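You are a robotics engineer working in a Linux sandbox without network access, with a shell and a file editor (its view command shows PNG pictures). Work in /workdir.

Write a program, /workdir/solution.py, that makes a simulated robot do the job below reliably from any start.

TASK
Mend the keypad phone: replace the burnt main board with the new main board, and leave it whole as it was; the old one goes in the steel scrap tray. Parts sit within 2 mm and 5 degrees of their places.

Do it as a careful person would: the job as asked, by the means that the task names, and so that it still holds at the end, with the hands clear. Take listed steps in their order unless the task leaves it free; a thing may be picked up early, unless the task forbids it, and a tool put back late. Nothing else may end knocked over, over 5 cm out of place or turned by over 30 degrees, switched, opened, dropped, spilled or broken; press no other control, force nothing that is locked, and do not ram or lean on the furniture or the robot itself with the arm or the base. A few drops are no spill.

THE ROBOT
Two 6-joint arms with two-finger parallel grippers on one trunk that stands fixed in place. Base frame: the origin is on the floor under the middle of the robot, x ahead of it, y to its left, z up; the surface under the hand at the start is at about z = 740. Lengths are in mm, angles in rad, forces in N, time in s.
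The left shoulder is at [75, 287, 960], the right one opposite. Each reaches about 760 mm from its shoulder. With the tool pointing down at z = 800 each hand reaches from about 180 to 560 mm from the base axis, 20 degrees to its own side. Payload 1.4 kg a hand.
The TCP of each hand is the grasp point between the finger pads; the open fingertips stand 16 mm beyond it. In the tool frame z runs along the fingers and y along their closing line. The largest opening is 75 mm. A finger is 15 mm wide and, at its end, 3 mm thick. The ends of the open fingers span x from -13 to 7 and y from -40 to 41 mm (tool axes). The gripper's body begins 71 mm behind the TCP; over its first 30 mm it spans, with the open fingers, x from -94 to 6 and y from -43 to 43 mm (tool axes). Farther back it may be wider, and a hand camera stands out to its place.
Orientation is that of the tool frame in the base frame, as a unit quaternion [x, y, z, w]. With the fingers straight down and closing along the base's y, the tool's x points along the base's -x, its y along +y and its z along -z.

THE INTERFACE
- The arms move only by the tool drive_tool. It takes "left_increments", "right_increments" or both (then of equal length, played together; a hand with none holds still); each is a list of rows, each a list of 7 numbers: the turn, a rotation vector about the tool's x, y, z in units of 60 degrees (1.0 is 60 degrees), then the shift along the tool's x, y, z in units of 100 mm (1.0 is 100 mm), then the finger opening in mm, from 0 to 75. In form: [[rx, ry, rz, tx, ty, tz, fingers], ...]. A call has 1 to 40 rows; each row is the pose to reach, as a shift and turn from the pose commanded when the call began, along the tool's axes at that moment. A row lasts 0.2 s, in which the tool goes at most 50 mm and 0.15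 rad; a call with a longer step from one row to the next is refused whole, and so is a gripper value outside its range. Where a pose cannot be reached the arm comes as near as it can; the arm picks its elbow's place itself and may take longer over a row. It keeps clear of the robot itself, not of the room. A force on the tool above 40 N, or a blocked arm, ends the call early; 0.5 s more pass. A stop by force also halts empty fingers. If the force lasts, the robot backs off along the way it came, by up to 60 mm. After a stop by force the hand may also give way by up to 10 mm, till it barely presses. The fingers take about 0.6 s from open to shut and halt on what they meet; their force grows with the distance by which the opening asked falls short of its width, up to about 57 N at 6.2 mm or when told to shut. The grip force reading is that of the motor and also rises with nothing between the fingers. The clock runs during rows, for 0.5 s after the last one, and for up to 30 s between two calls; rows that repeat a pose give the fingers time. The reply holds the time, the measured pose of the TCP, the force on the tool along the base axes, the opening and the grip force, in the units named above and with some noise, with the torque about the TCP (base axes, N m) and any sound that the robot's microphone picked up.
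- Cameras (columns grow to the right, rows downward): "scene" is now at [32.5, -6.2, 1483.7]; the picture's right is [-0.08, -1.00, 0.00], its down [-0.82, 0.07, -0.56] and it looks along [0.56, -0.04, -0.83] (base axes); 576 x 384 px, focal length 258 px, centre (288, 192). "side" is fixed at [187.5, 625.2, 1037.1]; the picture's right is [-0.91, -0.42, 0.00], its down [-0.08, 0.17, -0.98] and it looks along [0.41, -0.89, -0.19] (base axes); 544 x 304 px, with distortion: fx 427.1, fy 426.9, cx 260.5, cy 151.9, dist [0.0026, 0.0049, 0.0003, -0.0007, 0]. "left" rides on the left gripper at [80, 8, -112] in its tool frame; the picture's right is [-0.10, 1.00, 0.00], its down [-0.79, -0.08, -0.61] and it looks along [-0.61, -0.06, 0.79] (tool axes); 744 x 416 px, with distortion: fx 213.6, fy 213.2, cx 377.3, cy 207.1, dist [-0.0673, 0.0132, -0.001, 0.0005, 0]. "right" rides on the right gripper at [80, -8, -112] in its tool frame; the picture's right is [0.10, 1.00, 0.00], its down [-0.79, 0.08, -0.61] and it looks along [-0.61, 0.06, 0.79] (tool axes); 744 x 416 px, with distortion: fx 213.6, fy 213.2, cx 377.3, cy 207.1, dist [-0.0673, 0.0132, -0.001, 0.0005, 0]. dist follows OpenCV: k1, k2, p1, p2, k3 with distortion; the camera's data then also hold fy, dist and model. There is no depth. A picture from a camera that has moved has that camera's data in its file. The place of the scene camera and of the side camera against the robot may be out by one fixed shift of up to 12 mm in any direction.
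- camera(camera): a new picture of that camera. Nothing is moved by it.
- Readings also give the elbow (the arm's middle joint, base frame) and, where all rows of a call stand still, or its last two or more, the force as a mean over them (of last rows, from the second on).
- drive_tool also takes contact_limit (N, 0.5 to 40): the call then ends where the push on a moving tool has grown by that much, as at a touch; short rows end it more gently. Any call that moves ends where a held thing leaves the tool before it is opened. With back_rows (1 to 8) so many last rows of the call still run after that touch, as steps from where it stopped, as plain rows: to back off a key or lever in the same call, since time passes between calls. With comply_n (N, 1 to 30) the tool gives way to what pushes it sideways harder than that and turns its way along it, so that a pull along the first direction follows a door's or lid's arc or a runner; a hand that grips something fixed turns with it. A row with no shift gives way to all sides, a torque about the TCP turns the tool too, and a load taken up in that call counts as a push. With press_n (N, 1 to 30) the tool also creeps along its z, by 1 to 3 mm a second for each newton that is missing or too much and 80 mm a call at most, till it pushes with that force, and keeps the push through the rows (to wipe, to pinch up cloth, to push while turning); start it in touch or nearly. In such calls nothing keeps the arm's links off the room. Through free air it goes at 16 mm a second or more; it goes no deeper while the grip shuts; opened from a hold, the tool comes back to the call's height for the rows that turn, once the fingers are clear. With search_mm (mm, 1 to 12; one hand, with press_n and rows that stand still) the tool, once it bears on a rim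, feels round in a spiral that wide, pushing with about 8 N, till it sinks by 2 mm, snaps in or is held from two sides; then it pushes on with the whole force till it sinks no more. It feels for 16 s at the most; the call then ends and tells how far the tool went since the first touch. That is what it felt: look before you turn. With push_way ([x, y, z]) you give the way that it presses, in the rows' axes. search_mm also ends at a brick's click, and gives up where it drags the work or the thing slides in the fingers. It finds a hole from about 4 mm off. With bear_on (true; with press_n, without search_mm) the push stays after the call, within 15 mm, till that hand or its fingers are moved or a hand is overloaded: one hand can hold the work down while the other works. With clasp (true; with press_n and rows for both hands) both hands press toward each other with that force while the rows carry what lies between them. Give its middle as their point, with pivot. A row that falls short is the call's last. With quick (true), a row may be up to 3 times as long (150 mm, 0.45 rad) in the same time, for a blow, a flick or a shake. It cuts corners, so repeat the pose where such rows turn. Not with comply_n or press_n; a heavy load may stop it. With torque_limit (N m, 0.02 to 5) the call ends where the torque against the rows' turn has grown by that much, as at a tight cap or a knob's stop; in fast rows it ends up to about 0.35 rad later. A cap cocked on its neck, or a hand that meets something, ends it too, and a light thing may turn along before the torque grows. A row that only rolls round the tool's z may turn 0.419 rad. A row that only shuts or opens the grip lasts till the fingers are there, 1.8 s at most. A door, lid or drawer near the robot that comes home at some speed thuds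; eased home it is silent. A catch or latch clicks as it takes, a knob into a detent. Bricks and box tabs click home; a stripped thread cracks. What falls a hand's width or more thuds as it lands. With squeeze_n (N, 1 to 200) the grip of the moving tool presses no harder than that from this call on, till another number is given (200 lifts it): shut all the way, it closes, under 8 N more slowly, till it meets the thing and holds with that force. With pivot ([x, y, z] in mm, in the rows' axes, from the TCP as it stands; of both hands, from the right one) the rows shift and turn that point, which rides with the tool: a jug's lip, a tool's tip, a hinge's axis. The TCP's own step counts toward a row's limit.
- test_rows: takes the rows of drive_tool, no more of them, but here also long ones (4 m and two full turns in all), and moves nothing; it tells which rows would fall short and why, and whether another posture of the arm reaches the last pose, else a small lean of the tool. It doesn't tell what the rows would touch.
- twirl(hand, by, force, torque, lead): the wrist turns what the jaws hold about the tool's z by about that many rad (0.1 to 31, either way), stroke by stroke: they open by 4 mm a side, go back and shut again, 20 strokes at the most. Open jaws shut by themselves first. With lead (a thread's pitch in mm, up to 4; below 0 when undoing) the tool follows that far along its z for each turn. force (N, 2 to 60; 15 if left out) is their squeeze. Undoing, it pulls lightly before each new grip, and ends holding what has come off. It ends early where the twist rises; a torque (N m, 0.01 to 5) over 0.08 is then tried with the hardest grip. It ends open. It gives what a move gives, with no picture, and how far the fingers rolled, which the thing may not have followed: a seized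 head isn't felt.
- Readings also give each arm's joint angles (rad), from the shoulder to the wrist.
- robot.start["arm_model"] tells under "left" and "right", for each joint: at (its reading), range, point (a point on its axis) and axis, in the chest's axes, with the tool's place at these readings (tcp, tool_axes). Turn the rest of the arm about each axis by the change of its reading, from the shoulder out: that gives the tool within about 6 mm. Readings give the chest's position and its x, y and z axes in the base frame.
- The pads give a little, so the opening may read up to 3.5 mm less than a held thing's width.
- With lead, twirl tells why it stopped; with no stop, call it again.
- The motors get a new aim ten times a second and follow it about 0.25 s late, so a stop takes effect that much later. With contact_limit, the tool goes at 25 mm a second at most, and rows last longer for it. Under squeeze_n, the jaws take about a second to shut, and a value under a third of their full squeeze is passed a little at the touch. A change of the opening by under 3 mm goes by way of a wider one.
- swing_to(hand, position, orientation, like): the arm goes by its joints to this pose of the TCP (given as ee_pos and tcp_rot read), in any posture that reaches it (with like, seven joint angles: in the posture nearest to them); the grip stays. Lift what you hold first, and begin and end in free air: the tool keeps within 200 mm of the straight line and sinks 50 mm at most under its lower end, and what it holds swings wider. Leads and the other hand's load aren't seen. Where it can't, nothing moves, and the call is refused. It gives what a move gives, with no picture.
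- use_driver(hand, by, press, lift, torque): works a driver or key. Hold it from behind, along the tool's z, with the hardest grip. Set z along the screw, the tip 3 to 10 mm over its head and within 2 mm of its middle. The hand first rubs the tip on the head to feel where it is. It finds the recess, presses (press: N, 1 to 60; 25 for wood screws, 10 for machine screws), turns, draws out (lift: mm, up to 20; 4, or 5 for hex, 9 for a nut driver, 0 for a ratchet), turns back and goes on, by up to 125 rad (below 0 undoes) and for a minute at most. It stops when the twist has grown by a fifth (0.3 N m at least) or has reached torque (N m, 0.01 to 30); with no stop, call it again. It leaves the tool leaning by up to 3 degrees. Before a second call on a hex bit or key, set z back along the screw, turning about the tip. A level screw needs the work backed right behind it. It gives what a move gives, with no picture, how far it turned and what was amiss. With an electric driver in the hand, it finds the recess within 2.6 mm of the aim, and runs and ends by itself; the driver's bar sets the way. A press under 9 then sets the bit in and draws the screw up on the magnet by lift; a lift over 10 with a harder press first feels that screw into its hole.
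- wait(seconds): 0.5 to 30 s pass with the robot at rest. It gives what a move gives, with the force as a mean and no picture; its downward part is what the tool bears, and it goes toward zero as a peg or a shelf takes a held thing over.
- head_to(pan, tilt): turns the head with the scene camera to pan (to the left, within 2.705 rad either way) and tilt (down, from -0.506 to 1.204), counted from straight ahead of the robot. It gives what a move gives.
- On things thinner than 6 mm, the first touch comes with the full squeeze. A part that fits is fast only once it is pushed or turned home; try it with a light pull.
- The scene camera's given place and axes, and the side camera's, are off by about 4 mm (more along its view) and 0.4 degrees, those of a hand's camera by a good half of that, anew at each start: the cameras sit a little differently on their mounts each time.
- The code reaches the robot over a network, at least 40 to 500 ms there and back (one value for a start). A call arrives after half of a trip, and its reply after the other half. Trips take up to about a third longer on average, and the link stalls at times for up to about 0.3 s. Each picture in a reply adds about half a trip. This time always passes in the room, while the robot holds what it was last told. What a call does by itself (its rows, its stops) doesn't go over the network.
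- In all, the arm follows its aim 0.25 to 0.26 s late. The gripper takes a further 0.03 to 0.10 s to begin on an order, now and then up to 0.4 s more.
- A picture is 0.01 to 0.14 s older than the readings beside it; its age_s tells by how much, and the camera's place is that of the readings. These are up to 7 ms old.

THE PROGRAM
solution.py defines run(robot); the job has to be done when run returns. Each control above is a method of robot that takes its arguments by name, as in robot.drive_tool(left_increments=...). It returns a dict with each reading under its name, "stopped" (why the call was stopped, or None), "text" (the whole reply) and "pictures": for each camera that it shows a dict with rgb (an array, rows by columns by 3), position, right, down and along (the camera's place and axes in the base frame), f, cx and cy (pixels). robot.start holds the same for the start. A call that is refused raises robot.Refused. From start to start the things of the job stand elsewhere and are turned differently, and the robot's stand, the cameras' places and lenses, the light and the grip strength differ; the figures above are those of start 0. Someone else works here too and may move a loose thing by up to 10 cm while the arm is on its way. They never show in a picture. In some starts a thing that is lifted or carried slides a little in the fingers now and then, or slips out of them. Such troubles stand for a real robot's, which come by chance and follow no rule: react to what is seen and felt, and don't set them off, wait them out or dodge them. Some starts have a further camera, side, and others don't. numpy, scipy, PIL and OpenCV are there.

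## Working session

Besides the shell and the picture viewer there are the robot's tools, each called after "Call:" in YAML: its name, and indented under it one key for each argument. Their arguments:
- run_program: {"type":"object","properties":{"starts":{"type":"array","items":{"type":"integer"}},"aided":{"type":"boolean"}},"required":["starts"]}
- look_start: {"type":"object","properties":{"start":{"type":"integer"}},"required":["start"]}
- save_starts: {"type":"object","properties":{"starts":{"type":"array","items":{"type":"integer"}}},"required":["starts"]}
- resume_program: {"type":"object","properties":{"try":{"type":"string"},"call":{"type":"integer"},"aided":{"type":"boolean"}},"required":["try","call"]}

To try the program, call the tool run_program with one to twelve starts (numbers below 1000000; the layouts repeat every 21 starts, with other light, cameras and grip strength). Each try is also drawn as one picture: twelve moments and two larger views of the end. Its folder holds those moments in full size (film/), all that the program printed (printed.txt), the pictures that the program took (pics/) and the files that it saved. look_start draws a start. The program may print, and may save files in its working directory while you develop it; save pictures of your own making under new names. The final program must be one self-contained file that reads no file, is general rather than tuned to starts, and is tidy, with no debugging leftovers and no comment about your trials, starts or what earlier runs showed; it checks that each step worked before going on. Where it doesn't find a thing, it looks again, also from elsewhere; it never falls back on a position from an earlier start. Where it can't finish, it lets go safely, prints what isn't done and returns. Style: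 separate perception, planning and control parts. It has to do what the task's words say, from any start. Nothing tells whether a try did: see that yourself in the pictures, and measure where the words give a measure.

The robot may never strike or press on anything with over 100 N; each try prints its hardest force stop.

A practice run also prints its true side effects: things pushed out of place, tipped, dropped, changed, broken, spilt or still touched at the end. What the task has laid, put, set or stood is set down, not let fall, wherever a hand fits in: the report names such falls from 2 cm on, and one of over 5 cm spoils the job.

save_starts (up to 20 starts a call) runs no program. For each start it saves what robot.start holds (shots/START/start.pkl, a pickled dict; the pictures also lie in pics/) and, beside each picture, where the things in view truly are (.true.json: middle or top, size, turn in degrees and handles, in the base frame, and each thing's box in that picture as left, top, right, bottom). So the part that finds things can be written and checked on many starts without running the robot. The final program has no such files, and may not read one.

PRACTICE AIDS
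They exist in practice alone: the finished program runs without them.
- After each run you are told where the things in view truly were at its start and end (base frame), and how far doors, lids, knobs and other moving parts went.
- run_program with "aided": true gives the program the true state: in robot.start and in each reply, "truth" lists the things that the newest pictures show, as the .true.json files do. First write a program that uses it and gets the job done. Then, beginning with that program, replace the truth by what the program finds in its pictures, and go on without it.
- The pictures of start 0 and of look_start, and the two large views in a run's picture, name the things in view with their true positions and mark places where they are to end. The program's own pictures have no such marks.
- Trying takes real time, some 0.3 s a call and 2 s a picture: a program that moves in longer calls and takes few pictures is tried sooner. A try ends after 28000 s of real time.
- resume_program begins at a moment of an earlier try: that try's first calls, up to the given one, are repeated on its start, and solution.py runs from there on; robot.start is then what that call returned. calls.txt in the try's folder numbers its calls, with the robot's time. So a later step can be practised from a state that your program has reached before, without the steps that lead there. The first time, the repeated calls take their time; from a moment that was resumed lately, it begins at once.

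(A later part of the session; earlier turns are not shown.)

```bash
cd /workdir; cat src/a_geo.py src/b_shapes.py src/c_see.py
```

```text
"""Mends the keypad phone: its burnt main board is exchanged for the new one.

The back cover, the battery and the middle frame come off and are laid on the free table, the burnt
board goes into the scrap tray, and the phone is built up again round the new board.

The arms are soft and their readings are off, so all fine work is steered by the hand cameras: edge
models of the jig and of the parts are fitted to the pictures. Lengths are in mm and angles in
degrees, but for joint angles (rad). A pose is a 4 x 4 matrix.
"""
from dataclasses import dataclass

import cv2
import numpy as np
from scipy.spatial.transform import Rotation

# ======================================================================================
# Geometry
# ======================================================================================

UP = np.array([0.0, 0.0, 1.0])


def pose(rotation=np.eye(3), position=(0, 0, 0)):
    matrix = np.eye(4)
    matrix[:3, :3], matrix[:3, 3] = rotation, position
    return matrix


def turn(x=0.0, y=0.0, z=0.0):
    """The rotation matrix of a rotation vector."""
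    return cv2.Rodrigues(np.radians([float(x), float(y), float(z)]))[0]


def turn_of(rotation):
    """The rotation vector of a rotation matrix."""
    return np.degrees(Rotation.from_matrix(rotation).as_rotvec())


def inverse(matrix):
    back = matrix[:3, :3].T
    return pose(back, -back @ matrix[:3, 3])


def apply(matrix, points):
    return np.asarray(points, float) @ matrix[:3, :3].T + matrix[:3, 3]


def twist(vector):
    """The pose of a shift and a rotation vector, six numbers in all."""
    return pose(turn(*vector[3:]), vector[:3])


def twist_of(matrix):
    return np.r_[matrix[:3, 3], turn_of(matrix[:3, :3])]


def shifted(matrix, x=0.0, y=0.0, z=0.0):
    return pose(position=(x, y, z)) @ matrix


def yaw_of(matrix):
    return np.degrees(np.arctan2(matrix[1, 0], matrix[0, 0]))


def tilt_of(matrix):
    return np.degrees(np.arccos(np.clip(matrix[2, 2], -1, 1)))


def level(x, y, z, yaw):
    return pose(turn(z=yaw), (x, y, z))


def between(start, end, share):
    swing = turn_of(end[:3, :3] @ start[:3, :3].T)
    return pose(turn(*swing * share) @ start[:3, :3], start[:3, 3] + share * (end[:3, 3] - start[:3, 3]))


def gap(first, second):
    """The distance and the angle between two poses."""
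    step = twist_of(inverse(first) @ second)
    return np.linalg.norm(step[:3]), np.linalg.norm(step[3:])


def unit(vectors):
    return vectors / (np.linalg.norm(vectors, axis=-1, keepdims=True) + 1e-9)


# ======================================================================================
# What the things look like
#
# The phone's frame has its origin in the middle of the front shell's inner face, x along the
# phone away from the speaker, and z up. A part's own frame is the phone's when it is in its seat.
# ======================================================================================

# How the colour on the inner side of an edge differs from that on the outer side.
ANY, LIGHT, DARK = (0, 0, 0), (1 / 3, 1 / 3, 1 / 3), (-1 / 3, -1 / 3, -1 / 3)
RED, BLUE, YELLOW, REDDER = (1, -0.5, -0.5), (-1, 0, 1), (0.5, 0.5, -1), (1, 0, 0)


class Edges:
    """Points on edges, each with its tangent, its way outward, a direction that has to face the camera, and a colour."""

    def __init__(self, data):
        self.data = data
        self.place, self.tangent, self.outward, self.facing, self.colour = data.transpose(1, 0, 2)

    @classmethod
    def of(cls, *columns):
        return cls(np.stack(np.broadcast_arrays(*[np.asarray(column, float) for column in columns]), 1))

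    def __len__(self):
        return len(self.data)

    def __getitem__(self, chosen):
        return Edges(self.data[chosen])

    def __add__(self, other):
        return Edges(np.concatenate([self.data, other.data]))

    def mirrored(self, axis):
        """These edges together with their mirror image."""
        image = self.data.copy()
        image[:, :4, axis] *= -1
        return self + Edges(image)


def line(start, end, count, outward, facing, colour):
    start, end = np.array(start, float), np.array(end, float)
    shares = (np.arange(count)[:, None] + 0.5) / count
    return Edges.of(start + shares * (end - start), unit(end - start), outward, facing, colour)


def rounded(length, width, radius, counts, middle=(0, 0)):
    """Points and normals round a rounded rectangle; counts are for an end, a side and a corner."""
    points, normals = [], []
    for k in range(4):
        normal = np.array([np.cos(k * np.pi / 2), np.sin(k * np.pi / 2)])
        along = np.array([-normal[1], normal[0]])
        depth, half = (length / 2, width / 2) if k % 2 == 0 else (width / 2, length / 2)
        for i in range(counts[k % 2]):
            points.append(normal * depth + along * (half - radius) * ((2 * i + 1) / counts[k % 2] - 1))
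            normals.append(normal)
        for i in range(counts[2]):
            angle = (i + 0.5) / counts[2] * np.pi / 2
            normals.append(normal * np.cos(angle) + along * np.sin(angle))
            points.append(normal * (depth - radius) + along * (half - radius) + normals[-1] * radius)
    return np.array(points) + middle, np.array(normals)


def rectangle(x0, x1, y0, y1, ends, sides):
    return rounded(x1 - x0, y1 - y0, 0.3, (ends, sides, 0), ((x0 + x1) / 2, (y0 + y1) / 2))


def circle(x, radius):
    return rounded(2 * radius, 2 * radius, radius, (0, 0, 4), (x, 0))


def polygon(corners, count):
    corners = np.array(corners, float)
    sides = np.roll(corners, -1, 0) - corners
    points = corners[:, None] + np.linspace(0.15, 0.85, count)[:, None] * sides[:, None]
    return points.reshape(-1, 2), np.repeat(unit(sides[:, ::-1] * (1, -1)), count, 0)


def loop(outline, z, colour, stretch="all"):
    """A level outline at height z: all of it, or the stretch that is "near" to or "far" from the camera."""
    points, normals = (np.c_[column, np.zeros(len(column))] for column in outline)
    facing = {"all": UP, "near": normals, "far": -normals}[stretch]
    return Edges.of(points + z * UP, np.cross(UP, normals), normals, facing, colour)


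def prism(outline, bottom, top, colour):
    """The silhouette of an upright prism."""
    return loop(outline, top, colour, "far") + loop(outline, bottom, colour, "near")


def block(x0, x1, y0, y1, z0, z1):
    """A solid that hides what lies behind it: its pose and two opposite corners."""
    return np.eye(4), np.array([x0, y0, z0], float), np.array([x1, y1, z1], float)


def slab(x, y, z0, z1):
    """Solids for a plate with round corners."""
    return [block(-x, x, 6 - y, y - 6, z0, z1), block(6 - x, x - 6, -y, y, z0, z1)]


def placed(matrix, solids):
    return [(matrix @ own, low, high) for own, low, high in solids]


def jig_edges():
    x, y, inner, foot, top = 70.3, 33.3, 55.6, -22.0, -0.9
    quarter = (line((x, 0, foot), (x, y, foot), 12, -UP, (1, 0, 0), DARK)
               + line((x, 0, top), (x, y, top), 8, (1, 0, 0), (1, 0, 0), LIGHT)
               + line((x, 0, top), (x, y, top), 12, (1, 0, 0), (-1, 0, 0), DARK)
               + line((x, y, foot + 1), (x, y, top - 1), 8, (0, 1, 0), (0, -1, 0), DARK)
               + line((x, y, foot + 1), (x, y, top - 1), 8, (1, 0, 0), (-1, 0, 0), DARK)
               + line((inner, y, foot), (x, y, foot), 7, -UP, (0, 1, 0), DARK)
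               + line((inner, y, top), (x, y, top), 6, (0, 1, 0), (0, -1, 0), DARK)
               + line((inner, 25.2, foot), (inner, y, foot), 4, -UP, (-1, 0, 0), DARK)
               + line((0, 23.3, foot), (50, 23.3, foot), 10, -UP, (0, 1, 0), DARK))
    return (quarter.mirrored(0).mirrored(1)
            + loop(rounded(168.8, 82.8, 5.8, (10, 18, 2)), -22.1, ANY, "far")
            + loop(rounded(168.8, 82.8, 5.8, (16, 28, 2)), -23.2, LIGHT, "near"))


def cover_edges():
    edges = prism(rounded(127.5, 59.2, 9.1, (16, 30, 5)), -0.3, 10.8, RED)
    for k in range(6):
        edges += loop(rounded(17.3, 2.2, 1.09, (0, 3, 1), (-43.8, (k - 2.5) * 4.97)), 11.0, DARK)
    return edges


def battery_edges():
    return (prism(rectangle(-14.0, 37.9, -16.7, 16.7, 12, 16), 4.4, 9.6, BLUE)
            + loop(polygon([(22.1, -7.2), (35.7, 0), (22.1, 7.2)], 6), 9.6, REDDER)
            + loop(rectangle(-9.3, 14.7, -13.7, -7.2, 3, 9), 9.6, REDDER))


def frame_edges():
    return (prism(rounded(124.0, 56.0, 7.5, (14, 28, 5)), 0.4, 5.4, ANY)
            + loop(rectangle(-11.1, 34.8, -14.0, 14.0, 12, 16), 4.25, LIGHT)
            + loop(rectangle(-53.9, -33.9, -13.9, 13.9, 10, 8), 4.4, ANY))


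def board_edges():
    speaker = rectangle(-52.9, -35.3, -13.3, 13.3, 8, 6)
    return (prism(rounded(114.2, 49.5, 4.5, (12, 22, 2)), 0.0, 1.35, BLUE)
            + loop(speaker, 8.7, ANY) + loop(speaker, 1.35, ANY, "near")
            + loop(circle(-44.0, 5.9), 8.7, DARK) + loop(circle(-44.0, 7.5), 8.7, LIGHT)
            + loop(rectangle(-24.1, -12.1, 5.8, 17.95, 6, 6), 2.3, LIGHT)
            + loop(rectangle(-26.25, -10.15, -19.55, -4.5, 7, 7), 2.5, LIGHT)
            + loop(rectangle(-5.25, 21.1, -15.1, 15.1, 12, 11), 2.8, LIGHT)
            + loop(rectangle(49.85, 55.7, -4.05, 4.05, 5, 4), 2.65, LIGHT))


def tray_edges():
    """The tray's own frame lies in the middle of its floor."""
    return (loop(rounded(145, 85, 11, (12, 20, 2)), 13.5, DARK)
            + loop(rounded(135, 77, 6, (12, 20, 1)), 3.0, LIGHT, "far")
            + loop(rounded(149, 89, 13, (8, 14, 1)), 13.5, LIGHT, "far")
            + loop(rounded(148, 88, 13, (8, 14, 1)), -2.0, LIGHT, "near"))


def finger_edges(opening):
    a, b, c, d, e, f = np.array([(5.1, 0.4, 15.6), (-7.1, 0.1, 13.8), (-48.6, 2.0, -34.1),
                                 (6.0, 2.9, 15.1), (6.2, 7.6, -12.4), (6.5, 19.4, -41.4)]) + (0, opening / 2, 0)
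    inward, outward, always = (0, -1, 0), (0, 1, 0), (0, 0, 0)
    return (line(a, b, 5, inward, always, DARK) + line(b, c, 16, inward, always, DARK)[:13]
            + line(d, e, 12, outward, always, DARK) + line(e, f, 16, outward, always, DARK)
            + line(a, d, 3, (0.6, 0, 0.8), always, DARK)).mirrored(1)


def gripper_hulls(opening):
    """Convex hulls of the two fingers and the gripper's body, in the tool frame."""
    finger = np.array([(5.1, 0.2, 15.6), (-7.1, 0, 13.8), (-49, 1, -34), (8, 0, -65), (6, 2.9, 15.1),
                       (6.2, 7.6, -12.4), (6.5, 19.4, -41.4), (8, 22, -70), (-50, 20, -55)]) + (0, opening / 2, 0)
    body = [(x, y, z) for x in (8, -90) for y in (-46, 46) for z in (-62, -100)] + [(-15, 0, -175)]
    return finger, finger * (1, -1, 1), body


@dataclass(eq=False)
class Shape:
    edges: Edges
    solids: list     # its parts that can hide its own edges
    bulk: list       # all of it, as it hides other things
    half: tuple      # half its length and width
    bottom: float
    face: float      # the height of most of its edges


JIG_SOLIDS = ([block(57, 69.5, -32.6, 32.6, -21, -2), block(-69.5, -57, -32.6, 32.6, -21, -2),
               block(-64, 64, -22, 22, -21, -4), block(-82, 82, -40.5, 40.5, -27, -23.6)] + slab(63, 29.5, -3.5, -0.5))
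FRAME_WALLS = ([block(-17.5, -14.5, -19.5, 19.5, 4.5, 8.5)]
               + [block(x - 1.2, x + 1.2, -19, 19, 5.2, 9.3) for x in (-58.5, 58.5)]
               + [block(x - 7, x + 7, y - 1.2, y + 1.2, 5.2, 9.3) for x in (-48, 48) for y in (-25, 25)])
SPEAKER = [block(-51.5, -35.5, -12, 12, 1.5, 8.6)]

JIG = Shape(jig_edges(), JIG_SOLIDS, JIG_SOLIDS, (85, 42), -30.0, -10.0)
TRAY = Shape(tray_edges(), [], [], (75, 45), -4.0, 11.0)
COVER = Shape(cover_edges(), [], slab(65, 31, 0, 11), (64, 30), 0.0, 10.0)
BATTERY = Shape(battery_edges(), [], [block(-15.5, 39.5, -18, 18, 4.4, 10)], (39, 17), 4.4, 9.0)
FRAME = Shape(frame_edges(), FRAME_WALLS, slab(63, 29, 0.4, 5.4) + FRAME_WALLS, (62, 28), 0.4, 4.0)
BOARD = Shape(board_edges(), SPEAKER, slab(58, 26, 0, 2.5) + SPEAKER, (57, 25), 0.0, 2.0)


# ======================================================================================
# Perception
# ======================================================================================

class Picture:
    """A camera's picture with its lens, and the camera's pose as the robot reads it."""

    def __init__(self, data):
        self.image = cv2.GaussianBlur(data["rgb"].astype(np.float32), (0, 0), 0.5)
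        axes = np.array([data["right"], data["down"], data["along"]]).T
        self.camera = pose(Rotation.from_matrix(axes).as_matrix(), data["position"])
        self.focal = np.array([data["f"], data.get("fy", data["f"])])
        self.centre = np.array([data["cx"], data["cy"]]) - 0.5
        self.distortion = np.array(data.get("dist", np.zeros(5)), float)
        self.masked = np.ones(self.image.shape[:2], np.uint8)
        self.masked[3:-3, 3:-3] = 0

    def project(self, points):
        """The pixels of points in the camera's frame."""
        x, y = (points[..., axis] / np.maximum(points[..., 2], 1.0) for axis in (0, 1))
        k1, k2, p1, p2, k3 = self.distortion
        r = np.minimum(x * x + y * y, 6.0)
        gain = 1 + r * (k1 + r * (k2 + r * k3))
        bent = [x * gain + 2 * p1 * x * y + p2 * (r + 2 * x * x), y * gain + p1 * (r + 2 * y * y) + 2 * p2 * x * y]
        return np.stack(bent, -1) * self.focal + self.centre

    def sample(self, pixels):
        u, v = pixels[..., 0].astype(np.float32), pixels[..., 1].astype(np.float32)
        return cv2.remap(self.image, u, v, cv2.INTER_LINEAR, borderMode=cv2.BORDER_REPLICATE)

    def shows(self, points):
        """Which points in the camera's frame fall on a usable part of the picture."""
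        pixels = np.clip(np.rint(self.project(points)).astype(int), 0, np.array(self.masked.shape[::-1]) - 1)
        ahead = (points[..., 2] > 20) & (np.hypot(points[..., 0], points[..., 1]) < 2.3 * points[..., 2])
        return ahead & (self.masked[pixels[..., 1], pixels[..., 0]] == 0)

    def mask_gripper(self, mount, opening):
        covered = np.zeros_like(self.masked)
        for hull in gripper_hulls(opening):
            corners = np.rint(self.project(apply(inverse(mount), hull))).astype(np.int32)
            cv2.fillConvexPoly(covered, cv2.convexHull(corners), 1)
        self.masked |= cv2.dilate(covered, np.ones((7, 7), np.uint8))


class PlanView:
    """A square piece of a level plane, as a picture shows it, seen from above."""

    def __init__(self, picture, camera, middle, reach, cell):
        self.eye, self.cell = camera[:3, 3], cell
        self.corner = np.array(middle, float) - (reach, reach, 0)
        steps = np.arange(2 * int(reach / cell) + 1) * cell
        self.places = self.corner + np.stack([*np.meshgrid(steps, steps), np.zeros((len(steps),) * 2)], -1)
        seen = apply(inverse(camera), self.places)
        self.image, self.valid = picture.sample(picture.project(seen)), picture.shows(seen)

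    def project(self, points):
        """The cells in which points of the room appear."""
        rays = points - self.eye
        hits = self.eye + rays * (self.corner[2] - self.eye[2]) / rays[:, 2:]
        return (hits - self.corner)[:, :2] / self.cell


def hidden(points, eye, solids):
    """Which points lie behind one of the solids; all are in one frame."""
    behind = np.zeros(len(points), bool)
    for matrix, low, high in solids:
        starts = apply(inverse(matrix), points)
        rays = apply(inverse(matrix), eye) - starts + 1e-9
        bounds = np.array([low - starts, high - starts]) / rays
        enter, leave = bounds.min(0).max(1), bounds.max(0).min(1)
        behind |= (enter < leave) & (leave > 0) & (enter < 1)
    return behind


def in_sight(edges, eye, solids):
    facing = ((eye - edges.place) * edges.facing).sum(1) >= 0
    return edges[facing & ~hidden(edges.place, eye, solids)]


def traced(view, edges, matrix):
    """Where edges appear in a view: places, outward normals, and pixels per mm along them."""
    places = view.project(apply(matrix, edges.place))
    along = (view.project(apply(matrix, edges.place + 0.2 * edges.tangent)) - places) / 0.2
    outward = view.project(apply(matrix, edges.place + 0.2 * edges.outward)) - places
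    normals = unit(along[:, ::-1] * (1, -1))
    normals *= np.where((outward * normals).sum(1, keepdims=True) < 0, -1, 1)
    return places, normals, np.linalg.norm(along, axis=1)


def sensitivity(picture, edges, matrix, pixels, normals):
    """How far each edge point moves along its normal for a unit of each of the pose's six freedoms."""
    moved = [picture.project(apply(matrix @ twist(step), edges.place)) for step in 0.01 * np.eye(6)]
    return ((np.array(moved) - pixels) * normals).sum(2).T / 0.01


def steps_across(picture, edges, pixels, normals, reach, count):
    """Offsets and strengths of the clearest colour steps of the right kind along each normal."""
    offsets = np.arange(-reach - 1.5, reach + 1.51, 0.5)
    track = pixels[:, None] + offsets[:, None] * normals[:, None]
    aside = (normals[:, ::-1] * (1, -1))[:, None]
    profile = sum(picture.sample(track + k * aside) for k in (-1, 0, 1)) / 3
    change = (profile[:, :-4] + profile[:, 1:-3] - profile[:, 3:-1] - profile[:, 4:]) / 2
    step = np.where(edges.colour.any(1)[:, None], (change * edges.colour[:, None]).sum(2), np.sqrt((change ** 2).mean(2)))
    before, here, after = step[:, :-2], step[:, 1:-1], step[:, 2:]
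    peak = (here > before) & (here >= after) & (here > 0)
    places = np.where(peak, offsets[3:-3] + 0.25 * (before - after) / np.minimum(before - 2 * here + after, -1e-6), 0)
    contrast = here / (profile[:, 3:-3].mean(2) + 40)
    share = np.maximum(here, 0) / here.max(1, keepdims=True).clip(1e-6)
    strengths = np.where(peak, contrast ** 2 / (contrast ** 2 + 0.06 ** 2) * np.sqrt(share), 0)
    best = np.argsort(-strengths, 1)[:, :count]
    return np.take_along_axis(places, best, 1), np.take_along_axis(strengths, best, 1)


@dataclass
class Match:
    pose: np.ndarray   # of the thing in the camera's frame
    score: float       # the share of its visible edges that the picture bears out


def fit(picture, model, guess, doubt, solids=(), tries=60):
    """Fits edges to a picture near a guessed pose; doubt is the guess's spread in the model's six freedoms."""
    doubt, matrix = np.asarray(doubt, float), guess
    for stage in range(3):
        edges = in_sight(model, inverse(matrix)[:3, 3], solids)
        edges = edges[picture.shows(apply(matrix, edges.place))]
        if len(edges) < 0.12 * len(model):
            return Match(guess, 0.0)
        pixels, normals, scale = traced(picture, edges, matrix)
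        slopes, weights = sensitivity(picture, edges, matrix, pixels, normals), np.minimum(scale, 1.5)
        so_far = twist_of(inverse(guess) @ matrix)
        moves, reach, widths = np.zeros((1, 6)), 3, (0.8, 0.6, 0.5, 0.5)
        if stage == 0:
            reach = int(np.clip(2.5 * np.median(np.linalg.norm(slopes * doubt, axis=1)), 3, 30))
            moves = np.r_[moves, np.random.default_rng(0).normal(size=(tries, 6)) * doubt * 0.8]
            widths = np.geomspace(max(reach / 4, 1.2), 0.6, 12)
        offsets, strengths = steps_across(picture, edges, pixels, normals, reach, 6 if stage == 0 else 3)
        for width in widths:
            support = strengths * np.exp(-0.5 * ((offsets - (moves @ slopes.T)[..., None]) / width) ** 2)
            total = support.sum(2)
            trust = weights * total / (total + 0.15) / (4 * width ** 2)
            targets = (support * offsets).sum(2) / (total + 1e-9)
            stiffness = (trust[:, None] * slopes.T) @ slopes + np.diag(doubt ** -2)
            moves = np.linalg.solve(stiffness, ((trust * targets) @ slopes - so_far / doubt ** 2)[..., None])[..., 0]
        best = np.argmax(support.max(2) @ weights - (((moves + so_far) / doubt) ** 2).sum(1))
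        matrix = matrix @ twist(moves[best])
    return Match(matrix, np.minimum(1.5 * support[best].max(1), 1) @ weights / weights.sum())


def edge_evidence(view, colour, directions):
    """For each of so many directions, a map of how well an edge of this colour with that normal is borne out."""
    smooth = cv2.GaussianBlur(view.image, (0, 0), 0.8)
    light = smooth.mean(2, keepdims=True) + 40
    gx, gy = (cv2.Sobel(smooth, cv2.CV_32F, *order) / (4 * light) for order in ((1, 0), (0, 1)))
    if any(colour):
        gx, gy = (-(gradient * np.float32(colour)).sum(2, keepdims=True) for gradient in (gx, gy))
    size = np.sqrt((gx ** 2 + gy ** 2).mean(2)) + 1e-6
    strength = size ** 2 / (size ** 2 + 0.06 ** 2)
    maps = []
    for angle in np.arange(directions) * 2 * np.pi / directions:
        across = gx * np.cos(angle) + gy * np.sin(angle)
        agreement = (across[..., 0].clip(0) if any(colour) else np.sqrt((across ** 2).mean(2))) / size
        spread = cv2.GaussianBlur(cv2.dilate(np.float32(strength * agreement ** 6), np.ones((2, 2))), (0, 0), 0.8)
        maps.append(np.where(view.valid, spread, np.float32(0.2)))
    return maps


def likely_places(picture, camera, shape, middle, reach, cell, count):
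    """The best few level poses for a shape within reach of a place, by sliding it over the plan view."""
    border = int(1.25 * np.hypot(*shape.half) / cell) + 4
    view = PlanView(picture, camera, np.add(middle, shape.face * UP), reach + border * cell, cell)
    evidence = {colour: edge_evidence(view, colour, 24) for colour in set(map(tuple, shape.edges.colour))}
    span, yaws = len(view.image) - 2 * border, np.arange(-180, 180, 4)
    votes = np.zeros((len(yaws), span, span), np.float32)
    for layer, yaw in zip(votes, yaws):
        trial = level(*middle, yaw)
        edges = in_sight(shape.edges, apply(inverse(trial), view.eye), shape.solids)
        cells, normals, _ = traced(view, edges, trial)
        starts = np.clip(np.rint(cells - (len(view.image) - 1) / 2).astype(int) + border, 0, 2 * border)
        bins = np.rint(np.arctan2(normals[:, 1], normals[:, 0]) * 24 / (2 * np.pi)).astype(int) % 24
        for (u, v), direction, colour in zip(starts, bins, edges.colour):
            layer += evidence[tuple(colour)][direction][v:v + span, u:u + span]
    found, near = [], int(12 / cell)
    for _ in range(count):
        k, v, u = np.unravel_index(np.argmax(votes), votes.shape)
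        found.append(level(*view.places[v + border, u + border, :2], middle[2], yaws[k]))
        votes[np.arange(k - 4, k + 5) % len(yaws), max(v - near, 0):v + near + 1, max(u - near, 0):u + near + 1] = 0
    return found


def search(picture, camera, shape, middle, reach, cell, doubt):
    """Matches of a shape that lies about level within reach of a place, the best first."""
    matches = [fit(picture, shape.edges, inverse(camera) @ place, doubt, shape.solids)
               for place in likely_places(picture, camera, shape, middle, reach, cell, 4)]
    return sorted(matches, key=lambda match: -match.score)


def follow(picture, shape, guess, near, far, solids=()):
    """Fits a shape where it is expected; a fit from further off is taken only if it is clearly better."""
    close = fit(picture, shape.edges, guess, near, solids, 30)
    wide = fit(picture, shape.edges, guess, far, solids, 200)
    return wide if wide.score > close.score + 0.06 else close


def true_mount(picture, given, opening):
    """The hand camera's pose in the tool frame, corrected by where it sees the fingers."""
    match = fit(picture, finger_edges(opening), inverse(given), (2, 2, 3, 0.15, 0.15, 0.15))
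    return inverse(match.pose) if match.score > 0.6 else given


def clutter(picture, middle, reach):
    """The places on the table's plane that show anything but a plain surface."""
    view = PlanView(picture, picture.camera, middle, reach, 4.0)
    smooth = cv2.GaussianBlur(view.image, (0, 0), 1.0)
    slope = np.hypot(cv2.Sobel(smooth, cv2.CV_32F, 1, 0), cv2.Sobel(smooth, cv2.CV_32F, 0, 1)).max(2)
    return view.places[(slope > 0.3 * (smooth.mean(2) + 40)) | ~view.valid]
```

```bash
cd /workdir; cat src/d_plan.py; cat dev/wrap.py dev/b.sh dev/new.py dev/ov.py
```

```text
# ======================================================================================
# Planning
# ======================================================================================

TABLE = 740.0                                  # about; the hand cameras refine every height
BENCH, BENCH_REACH = (470.0, 0.0), 390.0       # the stretch of table that the hands can serve
DOWNWARD = np.diag([-1.0, 1.0, -1.0])
FINGERTIP = np.array([6.0, 0.0, 15.3])         # the fingers' lowest corner, in the tool frame
STIFFNESS = np.array([80, 80, 80, 10, 10, 10.0])                # of the joints, N m / rad
PLAY = np.array([0.004, 0.013, -0.015, 0.010, 0.008, 0.005])    # how far friction holds each joint off its aim


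@dataclass(eq=False)
class Thing:
    name: str
    shape: Shape
    lies_at: float           # the height of its frame over the table, where it is first looked for
    pose: np.ndarray = None  # where it was last seen


@dataclass(eq=False)
class Part(Thing):
    point: tuple = None      # where the fingertips hold it
    depth: tuple = None      # the lowest and highest fingertip that still give a good hold
    yaws: tuple = None       # the directions from which the hand may come
    width: float = None      # between the fingers
    opening: float = None
    hover: float = None      # how far above its seat it is clear of everything
    snaps: bool = False
    seat: np.ndarray = None  # its pose in the phone's frame as it was found


def phone_parts():
    board = dict(point=(-44, 0, 3.8), depth=(2.0, 6.0), yaws=(90, -90), width=17.2, opening=34, hover=6)
    return (Part("back cover", COVER, 30, point=(0, 0, 2.5), depth=(0, 5.5), yaws=(0, 180),
                 width=58.8, opening=75, hover=12, snaps=True),
            Part("battery", BATTERY, 30, point=(12, 0, 5.8), depth=(4, 7.4), yaws=(0, 180),
                 width=32.8, opening=46, hover=9),
            Part("middle frame", FRAME, 30, point=(0, 0, 1.7), depth=(0.3, 2.9), yaws=(0, 180),
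                 width=55.0, opening=68, hover=9, snaps=True),
            Part("burnt board", BOARD, 30, **board), Part("new board", BOARD, 14, **board))


class Arm:
    """The kinematics of one arm."""

    JOINTS = [0, 1, 3, 4, 5, 6]

    def __init__(self, start, side):
        model = start["arm_model"][side]
        chest = pose(np.array(start["chest axes"]).T, start["chest position"])
        self.zero, self.limits = np.array(model["at"])[self.JOINTS], np.array(model["range"])[self.JOINTS]
        self.points = apply(chest, np.array(model["point"])[self.JOINTS])
        self.axes = unit(np.array(model["axis"])[self.JOINTS] @ chest[:3, :3].T)
        self.tool = chest @ pose(Rotation.from_matrix(np.array(model["tool_axes"]).T).as_matrix(), model["tcp"])
        self.rest = pose(DOWNWARD, (230, 300 if side == "left" else -300, 1000))

    def forward(self, angles):
        """The tool's pose and its Jacobian."""
        matrix, axes, points = np.eye(4), [], []
        for axis, point, angle in zip(self.axes, self.points, angles - self.zero):
            axes.append(matrix[:3, :3] @ axis)
            points.append(apply(matrix, point))
            swing = cv2.Rodrigues(axis * angle)[0]
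            matrix = matrix @ pose(swing, point - swing @ point)
        tool = matrix @ self.tool
        return tool, np.vstack([np.cross(axes, tool[:3, 3] - points).T, np.transpose(axes)])

    def solve(self, goal, angles=(0.3, 0.7, 1.3, 0.9, 1.57, 0.0)):
        """The joint angles for a tool pose, and whether they reach it."""
        angles, scale = np.array(angles), np.array([1, 1, 1, 200, 200, 200.0])
        for _ in range(25):
            tool, jacobian = self.forward(angles)
            error = scale * np.r_[goal[:3, 3] - tool[:3, 3], cv2.Rodrigues(goal[:3, :3] @ tool[:3, :3].T)[0].ravel()]
            if np.linalg.norm(error) < 0.02:
                return angles, True
            jacobian = jacobian * scale[:, None]
            step = np.linalg.solve(jacobian.T @ jacobian + 4 * np.eye(6), jacobian.T @ error)
            angles = angles + step * min(1, 0.4 / np.abs(step).max())
        return angles, False

    def ease(self, goal):
        """About 1 for a steady posture; less as the elbow straightens or a joint nears its end."""
        angles, reached = self.solve(goal)
        room = min((angles - self.limits[:, 0]).min(), (self.limits[:, 1] - angles).min())
        return min(angles[2], 1.05, 0.3 + 4 * room) if reached else -1.0

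    def yielding(self, angles, force):
        """How far the joints' aims must lie beyond the joints for the fingertips to push with this force."""
        tool, jacobian = self.forward(angles)
        return jacobian.T @ np.r_[force, np.cross(tool[:3, :3] @ FINGERTIP, force)] / 1000 / STIFFNESS


def hand_at(tip, yaw, lean):
    """The tool pose with its fingertips at a place, leaning back toward its camera's side."""
    rotation = turn(z=yaw) @ DOWNWARD @ turn(y=-lean)
    return pose(rotation, np.array(tip, float) - rotation @ FINGERTIP)


def grip_on(part, yaw, lean):
    """The tool's pose in a part's frame; the pads bear 3 mm ahead of their lowest corner."""
    return hand_at(part.point - turn(z=yaw) @ (3, 0, 0), yaw, lean)


def choose_grip(arms, part, fine, rough=()):
    """The side and grip that serve best at all the part's given poses, and how well they serve."""
    options = []
    for side, arm in arms.items():
        for yaw in part.yaws:
            for lean in range(15, 50, 5):
                grip = grip_on(part, yaw, lean)
                ease = min([arm.ease(shifted(place @ grip, z=15)) for place in fine]
                           + [arm.ease(shifted(place @ grip, z=25)) + 0.25 for place in rough])
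                options.append((ease - 0.004 * (lean - 15), side, grip))
    ease, side, grip = max(options, key=lambda option: option[0])
    return side, grip, ease


def footprint(shape, place, margin):
    """Points that cover a shape's ground plan and a margin round it."""
    xs, ys = (np.linspace(-half - margin, half + margin, int(half / 3)) for half in shape.half)
    return apply(place, [(x, y, 0) for x in xs for y in ys])


def overlaps(shape, place, points, margin):
    """Whether any of the points lies on a shape's ground plan or within a margin (along, across) of it."""
    return (np.abs(apply(inverse(place), points)[:, :2]) < np.add(shape.half, margin)).all(1).any()


def choose_parking(arm, part, grip, phone, taken):
    """A free spot on the table near the phone from which the part can be picked up again with the same grip."""
    x, y = phone[:2, 3]
    spots = [level(x - back, y + aside, TABLE - part.shape.bottom, yaw_of(phone))
             for back in range(90, 250, 10) for aside in range(-220, 221, 10)]
    spots.sort(key=lambda spot: np.linalg.norm(spot[:2, 3] - (x, y)))
    for needed in (1.0, 0.85, 0.7):
        for spot in spots:
            if not overlaps(part.shape, spot, taken, (14, 26)) and arm.ease(spot @ grip) >= needed:
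                return spot
    return None


def viewpoint(arm, place, swing=0.0):
    """A tool pose from which the hand camera overlooks a place; swing turns it round that place."""
    outward = np.asarray(place[:2]) - arm.points[0][:2]
    yaw = np.clip(np.degrees(np.arctan2(outward[1], outward[0])), -25, 25) + swing
    for back in range(60, 300, 20):
        tool = hand_at((*place[:2], TABLE + 150) - turn(z=yaw) @ (back, 0, 0), yaw, 20)
        if arm.ease(tool) >= 0.9:
            return tool
    return None



# ---------------- DEV WRAPPER ----------------
import pickle,time,os,sys,traceback
np.set_printoptions(precision=2,suppress=True,linewidth=200)
def pk(x): return np.array2string(np.asarray(x,float),precision=1,floatmode='fixed',separator=' ').replace('  ',' ').replace('  ',' ')
NAMES={'back cover':'red back cover','battery':'blue phone battery','middle frame':'grey middle frame','burnt board':'burnt main board','new board':'new main board','scrap tray':'steel scrap tray'}
class Proxy:
    def __init__(s,robot,n=0): s._r=robot; s.start=robot.start; s.Refused=robot.Refused; s.n=n; s.clock=0; s.npic=0; s.truth={}
    def __getattr__(s,k):
        if k.startswith('_'): raise AttributeError(k)
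        def call(**kw):
            r=getattr(s._r,k)(**kw); s.n+=1; s.clock=r.get('clock',s.clock)
            if k=='camera':
                d=dict(r['pictures'][kw['camera']]); d['rgb']=cv2.imencode('.png',d['rgb'])[1]; PICS[s.n]=d
            if k=='camera': s.npic+=1; s.last=r; s.truth={t['name']:t for t in r.get('truth') or []}
            ex=[l[:150] for l in r['text'].split('\n') if k!='camera' and ('out of reach' in l or not l.startswith(('left','right','clock','chest','head')))]
            if ex: print('   #%d t%.0f'%(s.n,s.clock),ex)
            return r
        return call
FITS=[]; CUR={}; PICS={}
def _shape_name(sh): return next((k for k,v in globals().items() if v is sh),'?')
_follow=follow
def follow(picture,shape,guess,near,far,solids=()):
    m=_follow(picture,shape,guess,near,far,solids); CUR.setdefault('f',[]).append('%s %.2f j%.1f/%.1f'%(_shape_name(shape)[:3],m.score,*gap(guess,m.pose)))
    FITS.append(dict(call=picture.call,side=picture.side,width=picture.width,mount=picture.mount,shape=_shape_name(shape),guess=guess,near=near,far=far,solids=solids,pose=m.pose,score=m.score,where=sys._getframe(3).f_code.co_name)); return m
_search=search
def search(picture,camera,shape,middle,*a):
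    ms=_search(picture,camera,shape,middle,*a); print('    search',_shape_name(shape),' | '.join('%.2f %s %d t%.0f'%(m.score,(camera@m.pose)[:3,3].round(),yaw_of(camera@m.pose),tilt_of(camera@m.pose)) for m in ms[:3])); return ms
_look=Hand.look
def look(self):
    p=_look(self); p.call=self.robot.n; p.side=self.side; p.width=self.width; p.mount=self.mount; return p
Hand.look=look
_observe=Repair.observe
def observe(self,hand,thing=None,*a,**k):
    CUR['f']=[]
    try: return _observe(self,hand,thing,*a,**k)
    finally:
        part=hand.load or thing; s=''
        if part is not None and part.pose is not None:
            if isinstance(part,Part) and gap(part.pose,self.phone)[0]<45: s='seat'+pk(twist_of(inverse(self.phone@(np.eye(4) if part.seat is None else part.seat))@part.pose))
            else: s='at'+pk(part.pose[:3,3])+' y%.0f t%.1f'%(yaw_of(part.pose),tilt_of(part.pose))
            if isinstance(part,Part): s+=' tips'+pk(np.r_[apply(inverse(part.pose)@hand.tool,FINGERTIP)[:2],apply(inverse(part.pose)@hand.tool,[FINGERTIP+(0,k*part.width/2,0) for k in(-1,1)])[:,2]])
            t=self.robot.truth.get(NAMES[part.name])
            if t: s+=' T%s %d/%d'%([int(v) for v in t['centre']],t['yaw'],t['tilt'])
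        print('  #%d %s %s'%(self.robot.n,sys._getframe(1).f_code.co_name[:7],' '.join(CUR['f'])),s)
Repair.observe=observe
_choose=choose_grip
def choose_grip(arms,part,*a):
    r=_choose(arms,part,*a); print('    grip',part.name,r[0],'lean %.0f ease %.2f'%(180-tilt_of(r[1]),r[2])); return r
SET=[]
_drive=Hand.drive
def drive(self,path):
    f=sys._getframe(1)
    try: _drive(self,path)
    finally: SET.append((self.robot.n,f.f_code.co_name,f.f_back.f_code.co_name,self.side,path[-1],self.reading,self.trim.copy(),self.angles,self.width,self.squeeze))
Hand.drive=drive
def snapshot(rep,k):
    robot=rep.robot; h=rep.hands['left']; r=h.resting; h.drive([h.command]); h.resting=r
    rep.robot=None
    for h in rep.hands.values(): h.robot=None
    S={'rep':{a:v for a,v in vars(rep).items() if a not in('hands','arms','parts','cover','battery','frame','burnt','new','tray','stack')},'hands':{s:{a:(vars(v) if a=='arm' else v and v.name if a=='load' else v) for a,v in vars(h).items()} for s,h in rep.hands.items()},
       'things':{t.name:(t.pose,getattr(t,'seat',None)) for t in (*rep.parts,rep.tray)},'stack':[p.name for p in rep.stack],'n':robot.n}
    pickle.dump(S,open(f'state{k}.pkl','wb')); print(f'STATE {k} at call {robot.n} t {robot.clock} pics {robot.npic}')
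    rep.robot=robot
    for h in rep.hands.values(): h.robot=robot
def revive(robot,run,k):
    S=pickle.load(open(f'/workdir/runs/{run}/state{k}.pkl','rb')); robot.n=S['n']; real=robot.start
    robot.start=pickle.load(open('/workdir/shots/0/start.pkl','rb')); rep=Repair(robot); robot.start=real; vars(rep).update(S['rep']); rep.robot=robot
    by={t.name:t for t in (*rep.parts,rep.tray)}
    for n,(p,seat) in S['things'].items():
        by[n].pose=p
        if isinstance(by[n],Part): by[n].seat=seat
    rep.stack=[by[n] for n in S['stack']]
    for s,h in rep.hands.items():
        d=dict(S['hands'][s]); vars(h.arm).update(d.pop('arm')); d['load']=by.get(d['load']); vars(h).update(d); h.robot=robot; h.note(real)
    return rep
RESUME=None; STOP=99; EXPERIMENT=None; SNAP=True
def run(robot):
    robot=Proxy(robot); t0=time.time(); c0=time.process_time()
    rep=revive(robot,*RESUME) if RESUME else Repair(robot); steps=rep.steps()
    try:
        for k,(words,action,arguments) in enumerate(steps):
            if RESUME and k<RESUME[1]: continue
            if k>=STOP: break
            try: action(*arguments)
            except (Setback,Stuck,robot.Refused) as trouble: print('STOPPED',repr(trouble)); break
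            print('Done:',words)
            if SNAP: snapshot(rep,k+1)
        if EXPERIMENT: EXPERIMENT(rep)
        else: rep.withdraw()
    except Exception: print(traceback.format_exc())
    finally:
        pickle.dump((FITS,SET),open('fits.pkl','wb')); pickle.dump(PICS,open('allpics.pkl','wb')); print('END t',robot.clock,'calls',robot.n,'pics',robot.npic,'real %.0f cpu %.0f'%(time.time()-t0,time.process_time()-c0))
#!/bin/sh
# dev build: b.sh [extra python appended]
cd /workdir; cat src/[a-e]_*.py dev/wrap.py > solution.py; for x in "$@"; do if [ -f "$x" ]; then cat "$x" >> solution.py; else echo "$x" >> solution.py; fi; done; python3 -m py_compile solution.py
import pickle,time,glob,sys
for _f in sorted(glob.glob('/workdir/src/[a-e]_*.py')): exec(open(_f).read())
np.set_printoptions(precision=2,suppress=True,linewidth=200)
def pk(x): return np.array2string(np.asarray(x,float),precision=1,floatmode='fixed',separator=' ')
def tool_of(r,side): return pose(Rotation.from_quat(r[side+'_tcp_rot']).as_matrix(),r[side+'_ee_pos'])
_st=pickle.load(open('/workdir/shots/0/start.pkl','rb'))
MOUNT={s:inverse(tool_of(_st,s))@Picture(_st['pictures'][s]).camera for s in('left','right')}
def oldpic(e):
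    tag,cam,r,ar=e; p=Picture(r['pictures'][cam]); p.truth={t['name']:t for t in r.get('truth') or []}
    if cam in MOUNT: p.mask_gripper(MOUNT[cam],ar[cam+'_grip_width']); p.side=cam; p.w=ar[cam+'_grip_width']
    return p
def draw(pic,items,box=None,sc=4,gamma=0.6,rot=True):
    if box is None:
        uv=np.concatenate([pic.project(apply(M,E.place)) for E,M,_ in items if len(E)]); h,w=pic.image.shape[:2]
        lo=np.clip(uv.min(0)-10,0,[w-20,h-20]).astype(int); hi=np.clip(uv.max(0)+10,lo+20,[w,h]).astype(int); box=(*lo,*hi)
    im=(255*(pic.image[box[1]:box[3],box[0]:box[2],::-1]/255.)**gamma).astype(np.uint8)
    im=cv2.resize(im,None,fx=sc,fy=sc,interpolation=cv2.INTER_CUBIC)
    for E,M,c in items:
        for u in (pic.project(apply(M,E.place))-box[:2]+0.5)*sc-0.5: cv2.circle(im,(int(round(u[0])),int(round(u[1]))),1,c,-1)
    return im[::-1,::-1].copy() if rot else im
def seen(shape,M): return in_sight(shape.edges,inverse(M)[:3,3],shape.solids)
def tile(ims,cols,out='tmp/m.png',labels=None):
    H=max(i.shape[0] for i in ims);W=max(i.shape[1] for i in ims)
    ims=[cv2.copyMakeBorder(i,0,H-i.shape[0],0,W-i.shape[1],0) for i in ims]
    for i,l in zip(ims,labels or []): cv2.putText(i,str(l),(3,14),0,0.5,(0,255,255),1)
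    while len(ims)%cols: ims.append(np.zeros_like(ims[0]))
    cv2.imwrite(out,np.vstack([np.hstack(ims[i:i+cols]) for i in range(0,len(ims),cols)]))
import json,os
_AP={}
def runpic(run,call,side=None,mount=None,width=None):
    if _AP.get('run')!=run: _AP.update(run=run,d=pickle.load(open(f'/workdir/runs/{run}/allpics.pkl','rb')))
    d=dict(_AP['d'][call]); d['rgb']=cv2.imdecode(d['rgb'],1); p=Picture(d)
    if mount is not None: p.mask_gripper(mount,width)
    return p
def fits(run): return pickle.load(open(f'/workdir/runs/{run}/fits.pkl','rb'))[0]
def fitpic(run,f): return runpic(run,f['call'],f['side'],f['mount'],f['width'])
def overlay(run,call,sc=4,only=None,dots=True):
    F=[f for f in fits(run) if f['call']==call and (only is None or f['shape'] in only)]; p=fitpic(run,F[0]); items=[]
    for f,c in zip(F,[(0,255,0),(0,0,255),(255,255,0),(255,0,255)]):
        E=in_sight(globals()[f['shape']].edges,inverse(f['pose'])[:3,3],f['solids']); items.append((E[p.shows(apply(f['pose'],E.place))],f['pose'],c))
    return draw(p,items,sc=sc)
exec(open('/workdir/dev/new.py').read())
a=sys.argv[1:]; sc=float(a[0]); cols=int(a[1]); ims=[];lab=[]
for x in a[2:]:
    if '_' in x: run=x; continue
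    c,*only=x.split(':'); ims.append(overlay(run,int(c),sc,only or None)); lab.append(run[4:]+' '+c)
tile(ims,cols,labels=lab)
```

```bash
cd /workdir; wc runs/022_start12/printed.txt; grep -n -E "Setback|STATE|Done|Stop" runs/022_start12/printed.txt | cut -c1-200
```

```text
  217  4214 23478 runs/022_start12/printed.txt
6:Done: find the phone, the new board and the tray
7:STATE 1 at call 6 t 17.0 pics 2
14:Done: take off the back cover
15:STATE 2 at call 20 t 43.1 pics 6
23:Done: take off the battery
24:STATE 3 at call 40 t 83.0 pics 12
32:Done: take off the middle frame
33:STATE 4 at call 57 t 114.7 pics 17
41:Done: put the burnt board in the scrap tray
42:STATE 5 at call 76 t 154.7 pics 22
51:Done: fit the new board
52:STATE 6 at call 97 t 196.3 pics 29
69:Done: fit the middle frame
70:STATE 7 at call 134 t 278.6 pics 43
107:Setback: the battery does not go into its seat.
144:Setback: the battery does not go into its seat.
187:Setback: the battery does not go into its seat.
192:Setback: the battery is not where it was.
204:Done: fit the battery
205:STATE 8 at call 461 t 1048.3 pics 163
215:Done: fit the back cover
216:STATE 9 at call 481 t 1087.0 pics 170
```

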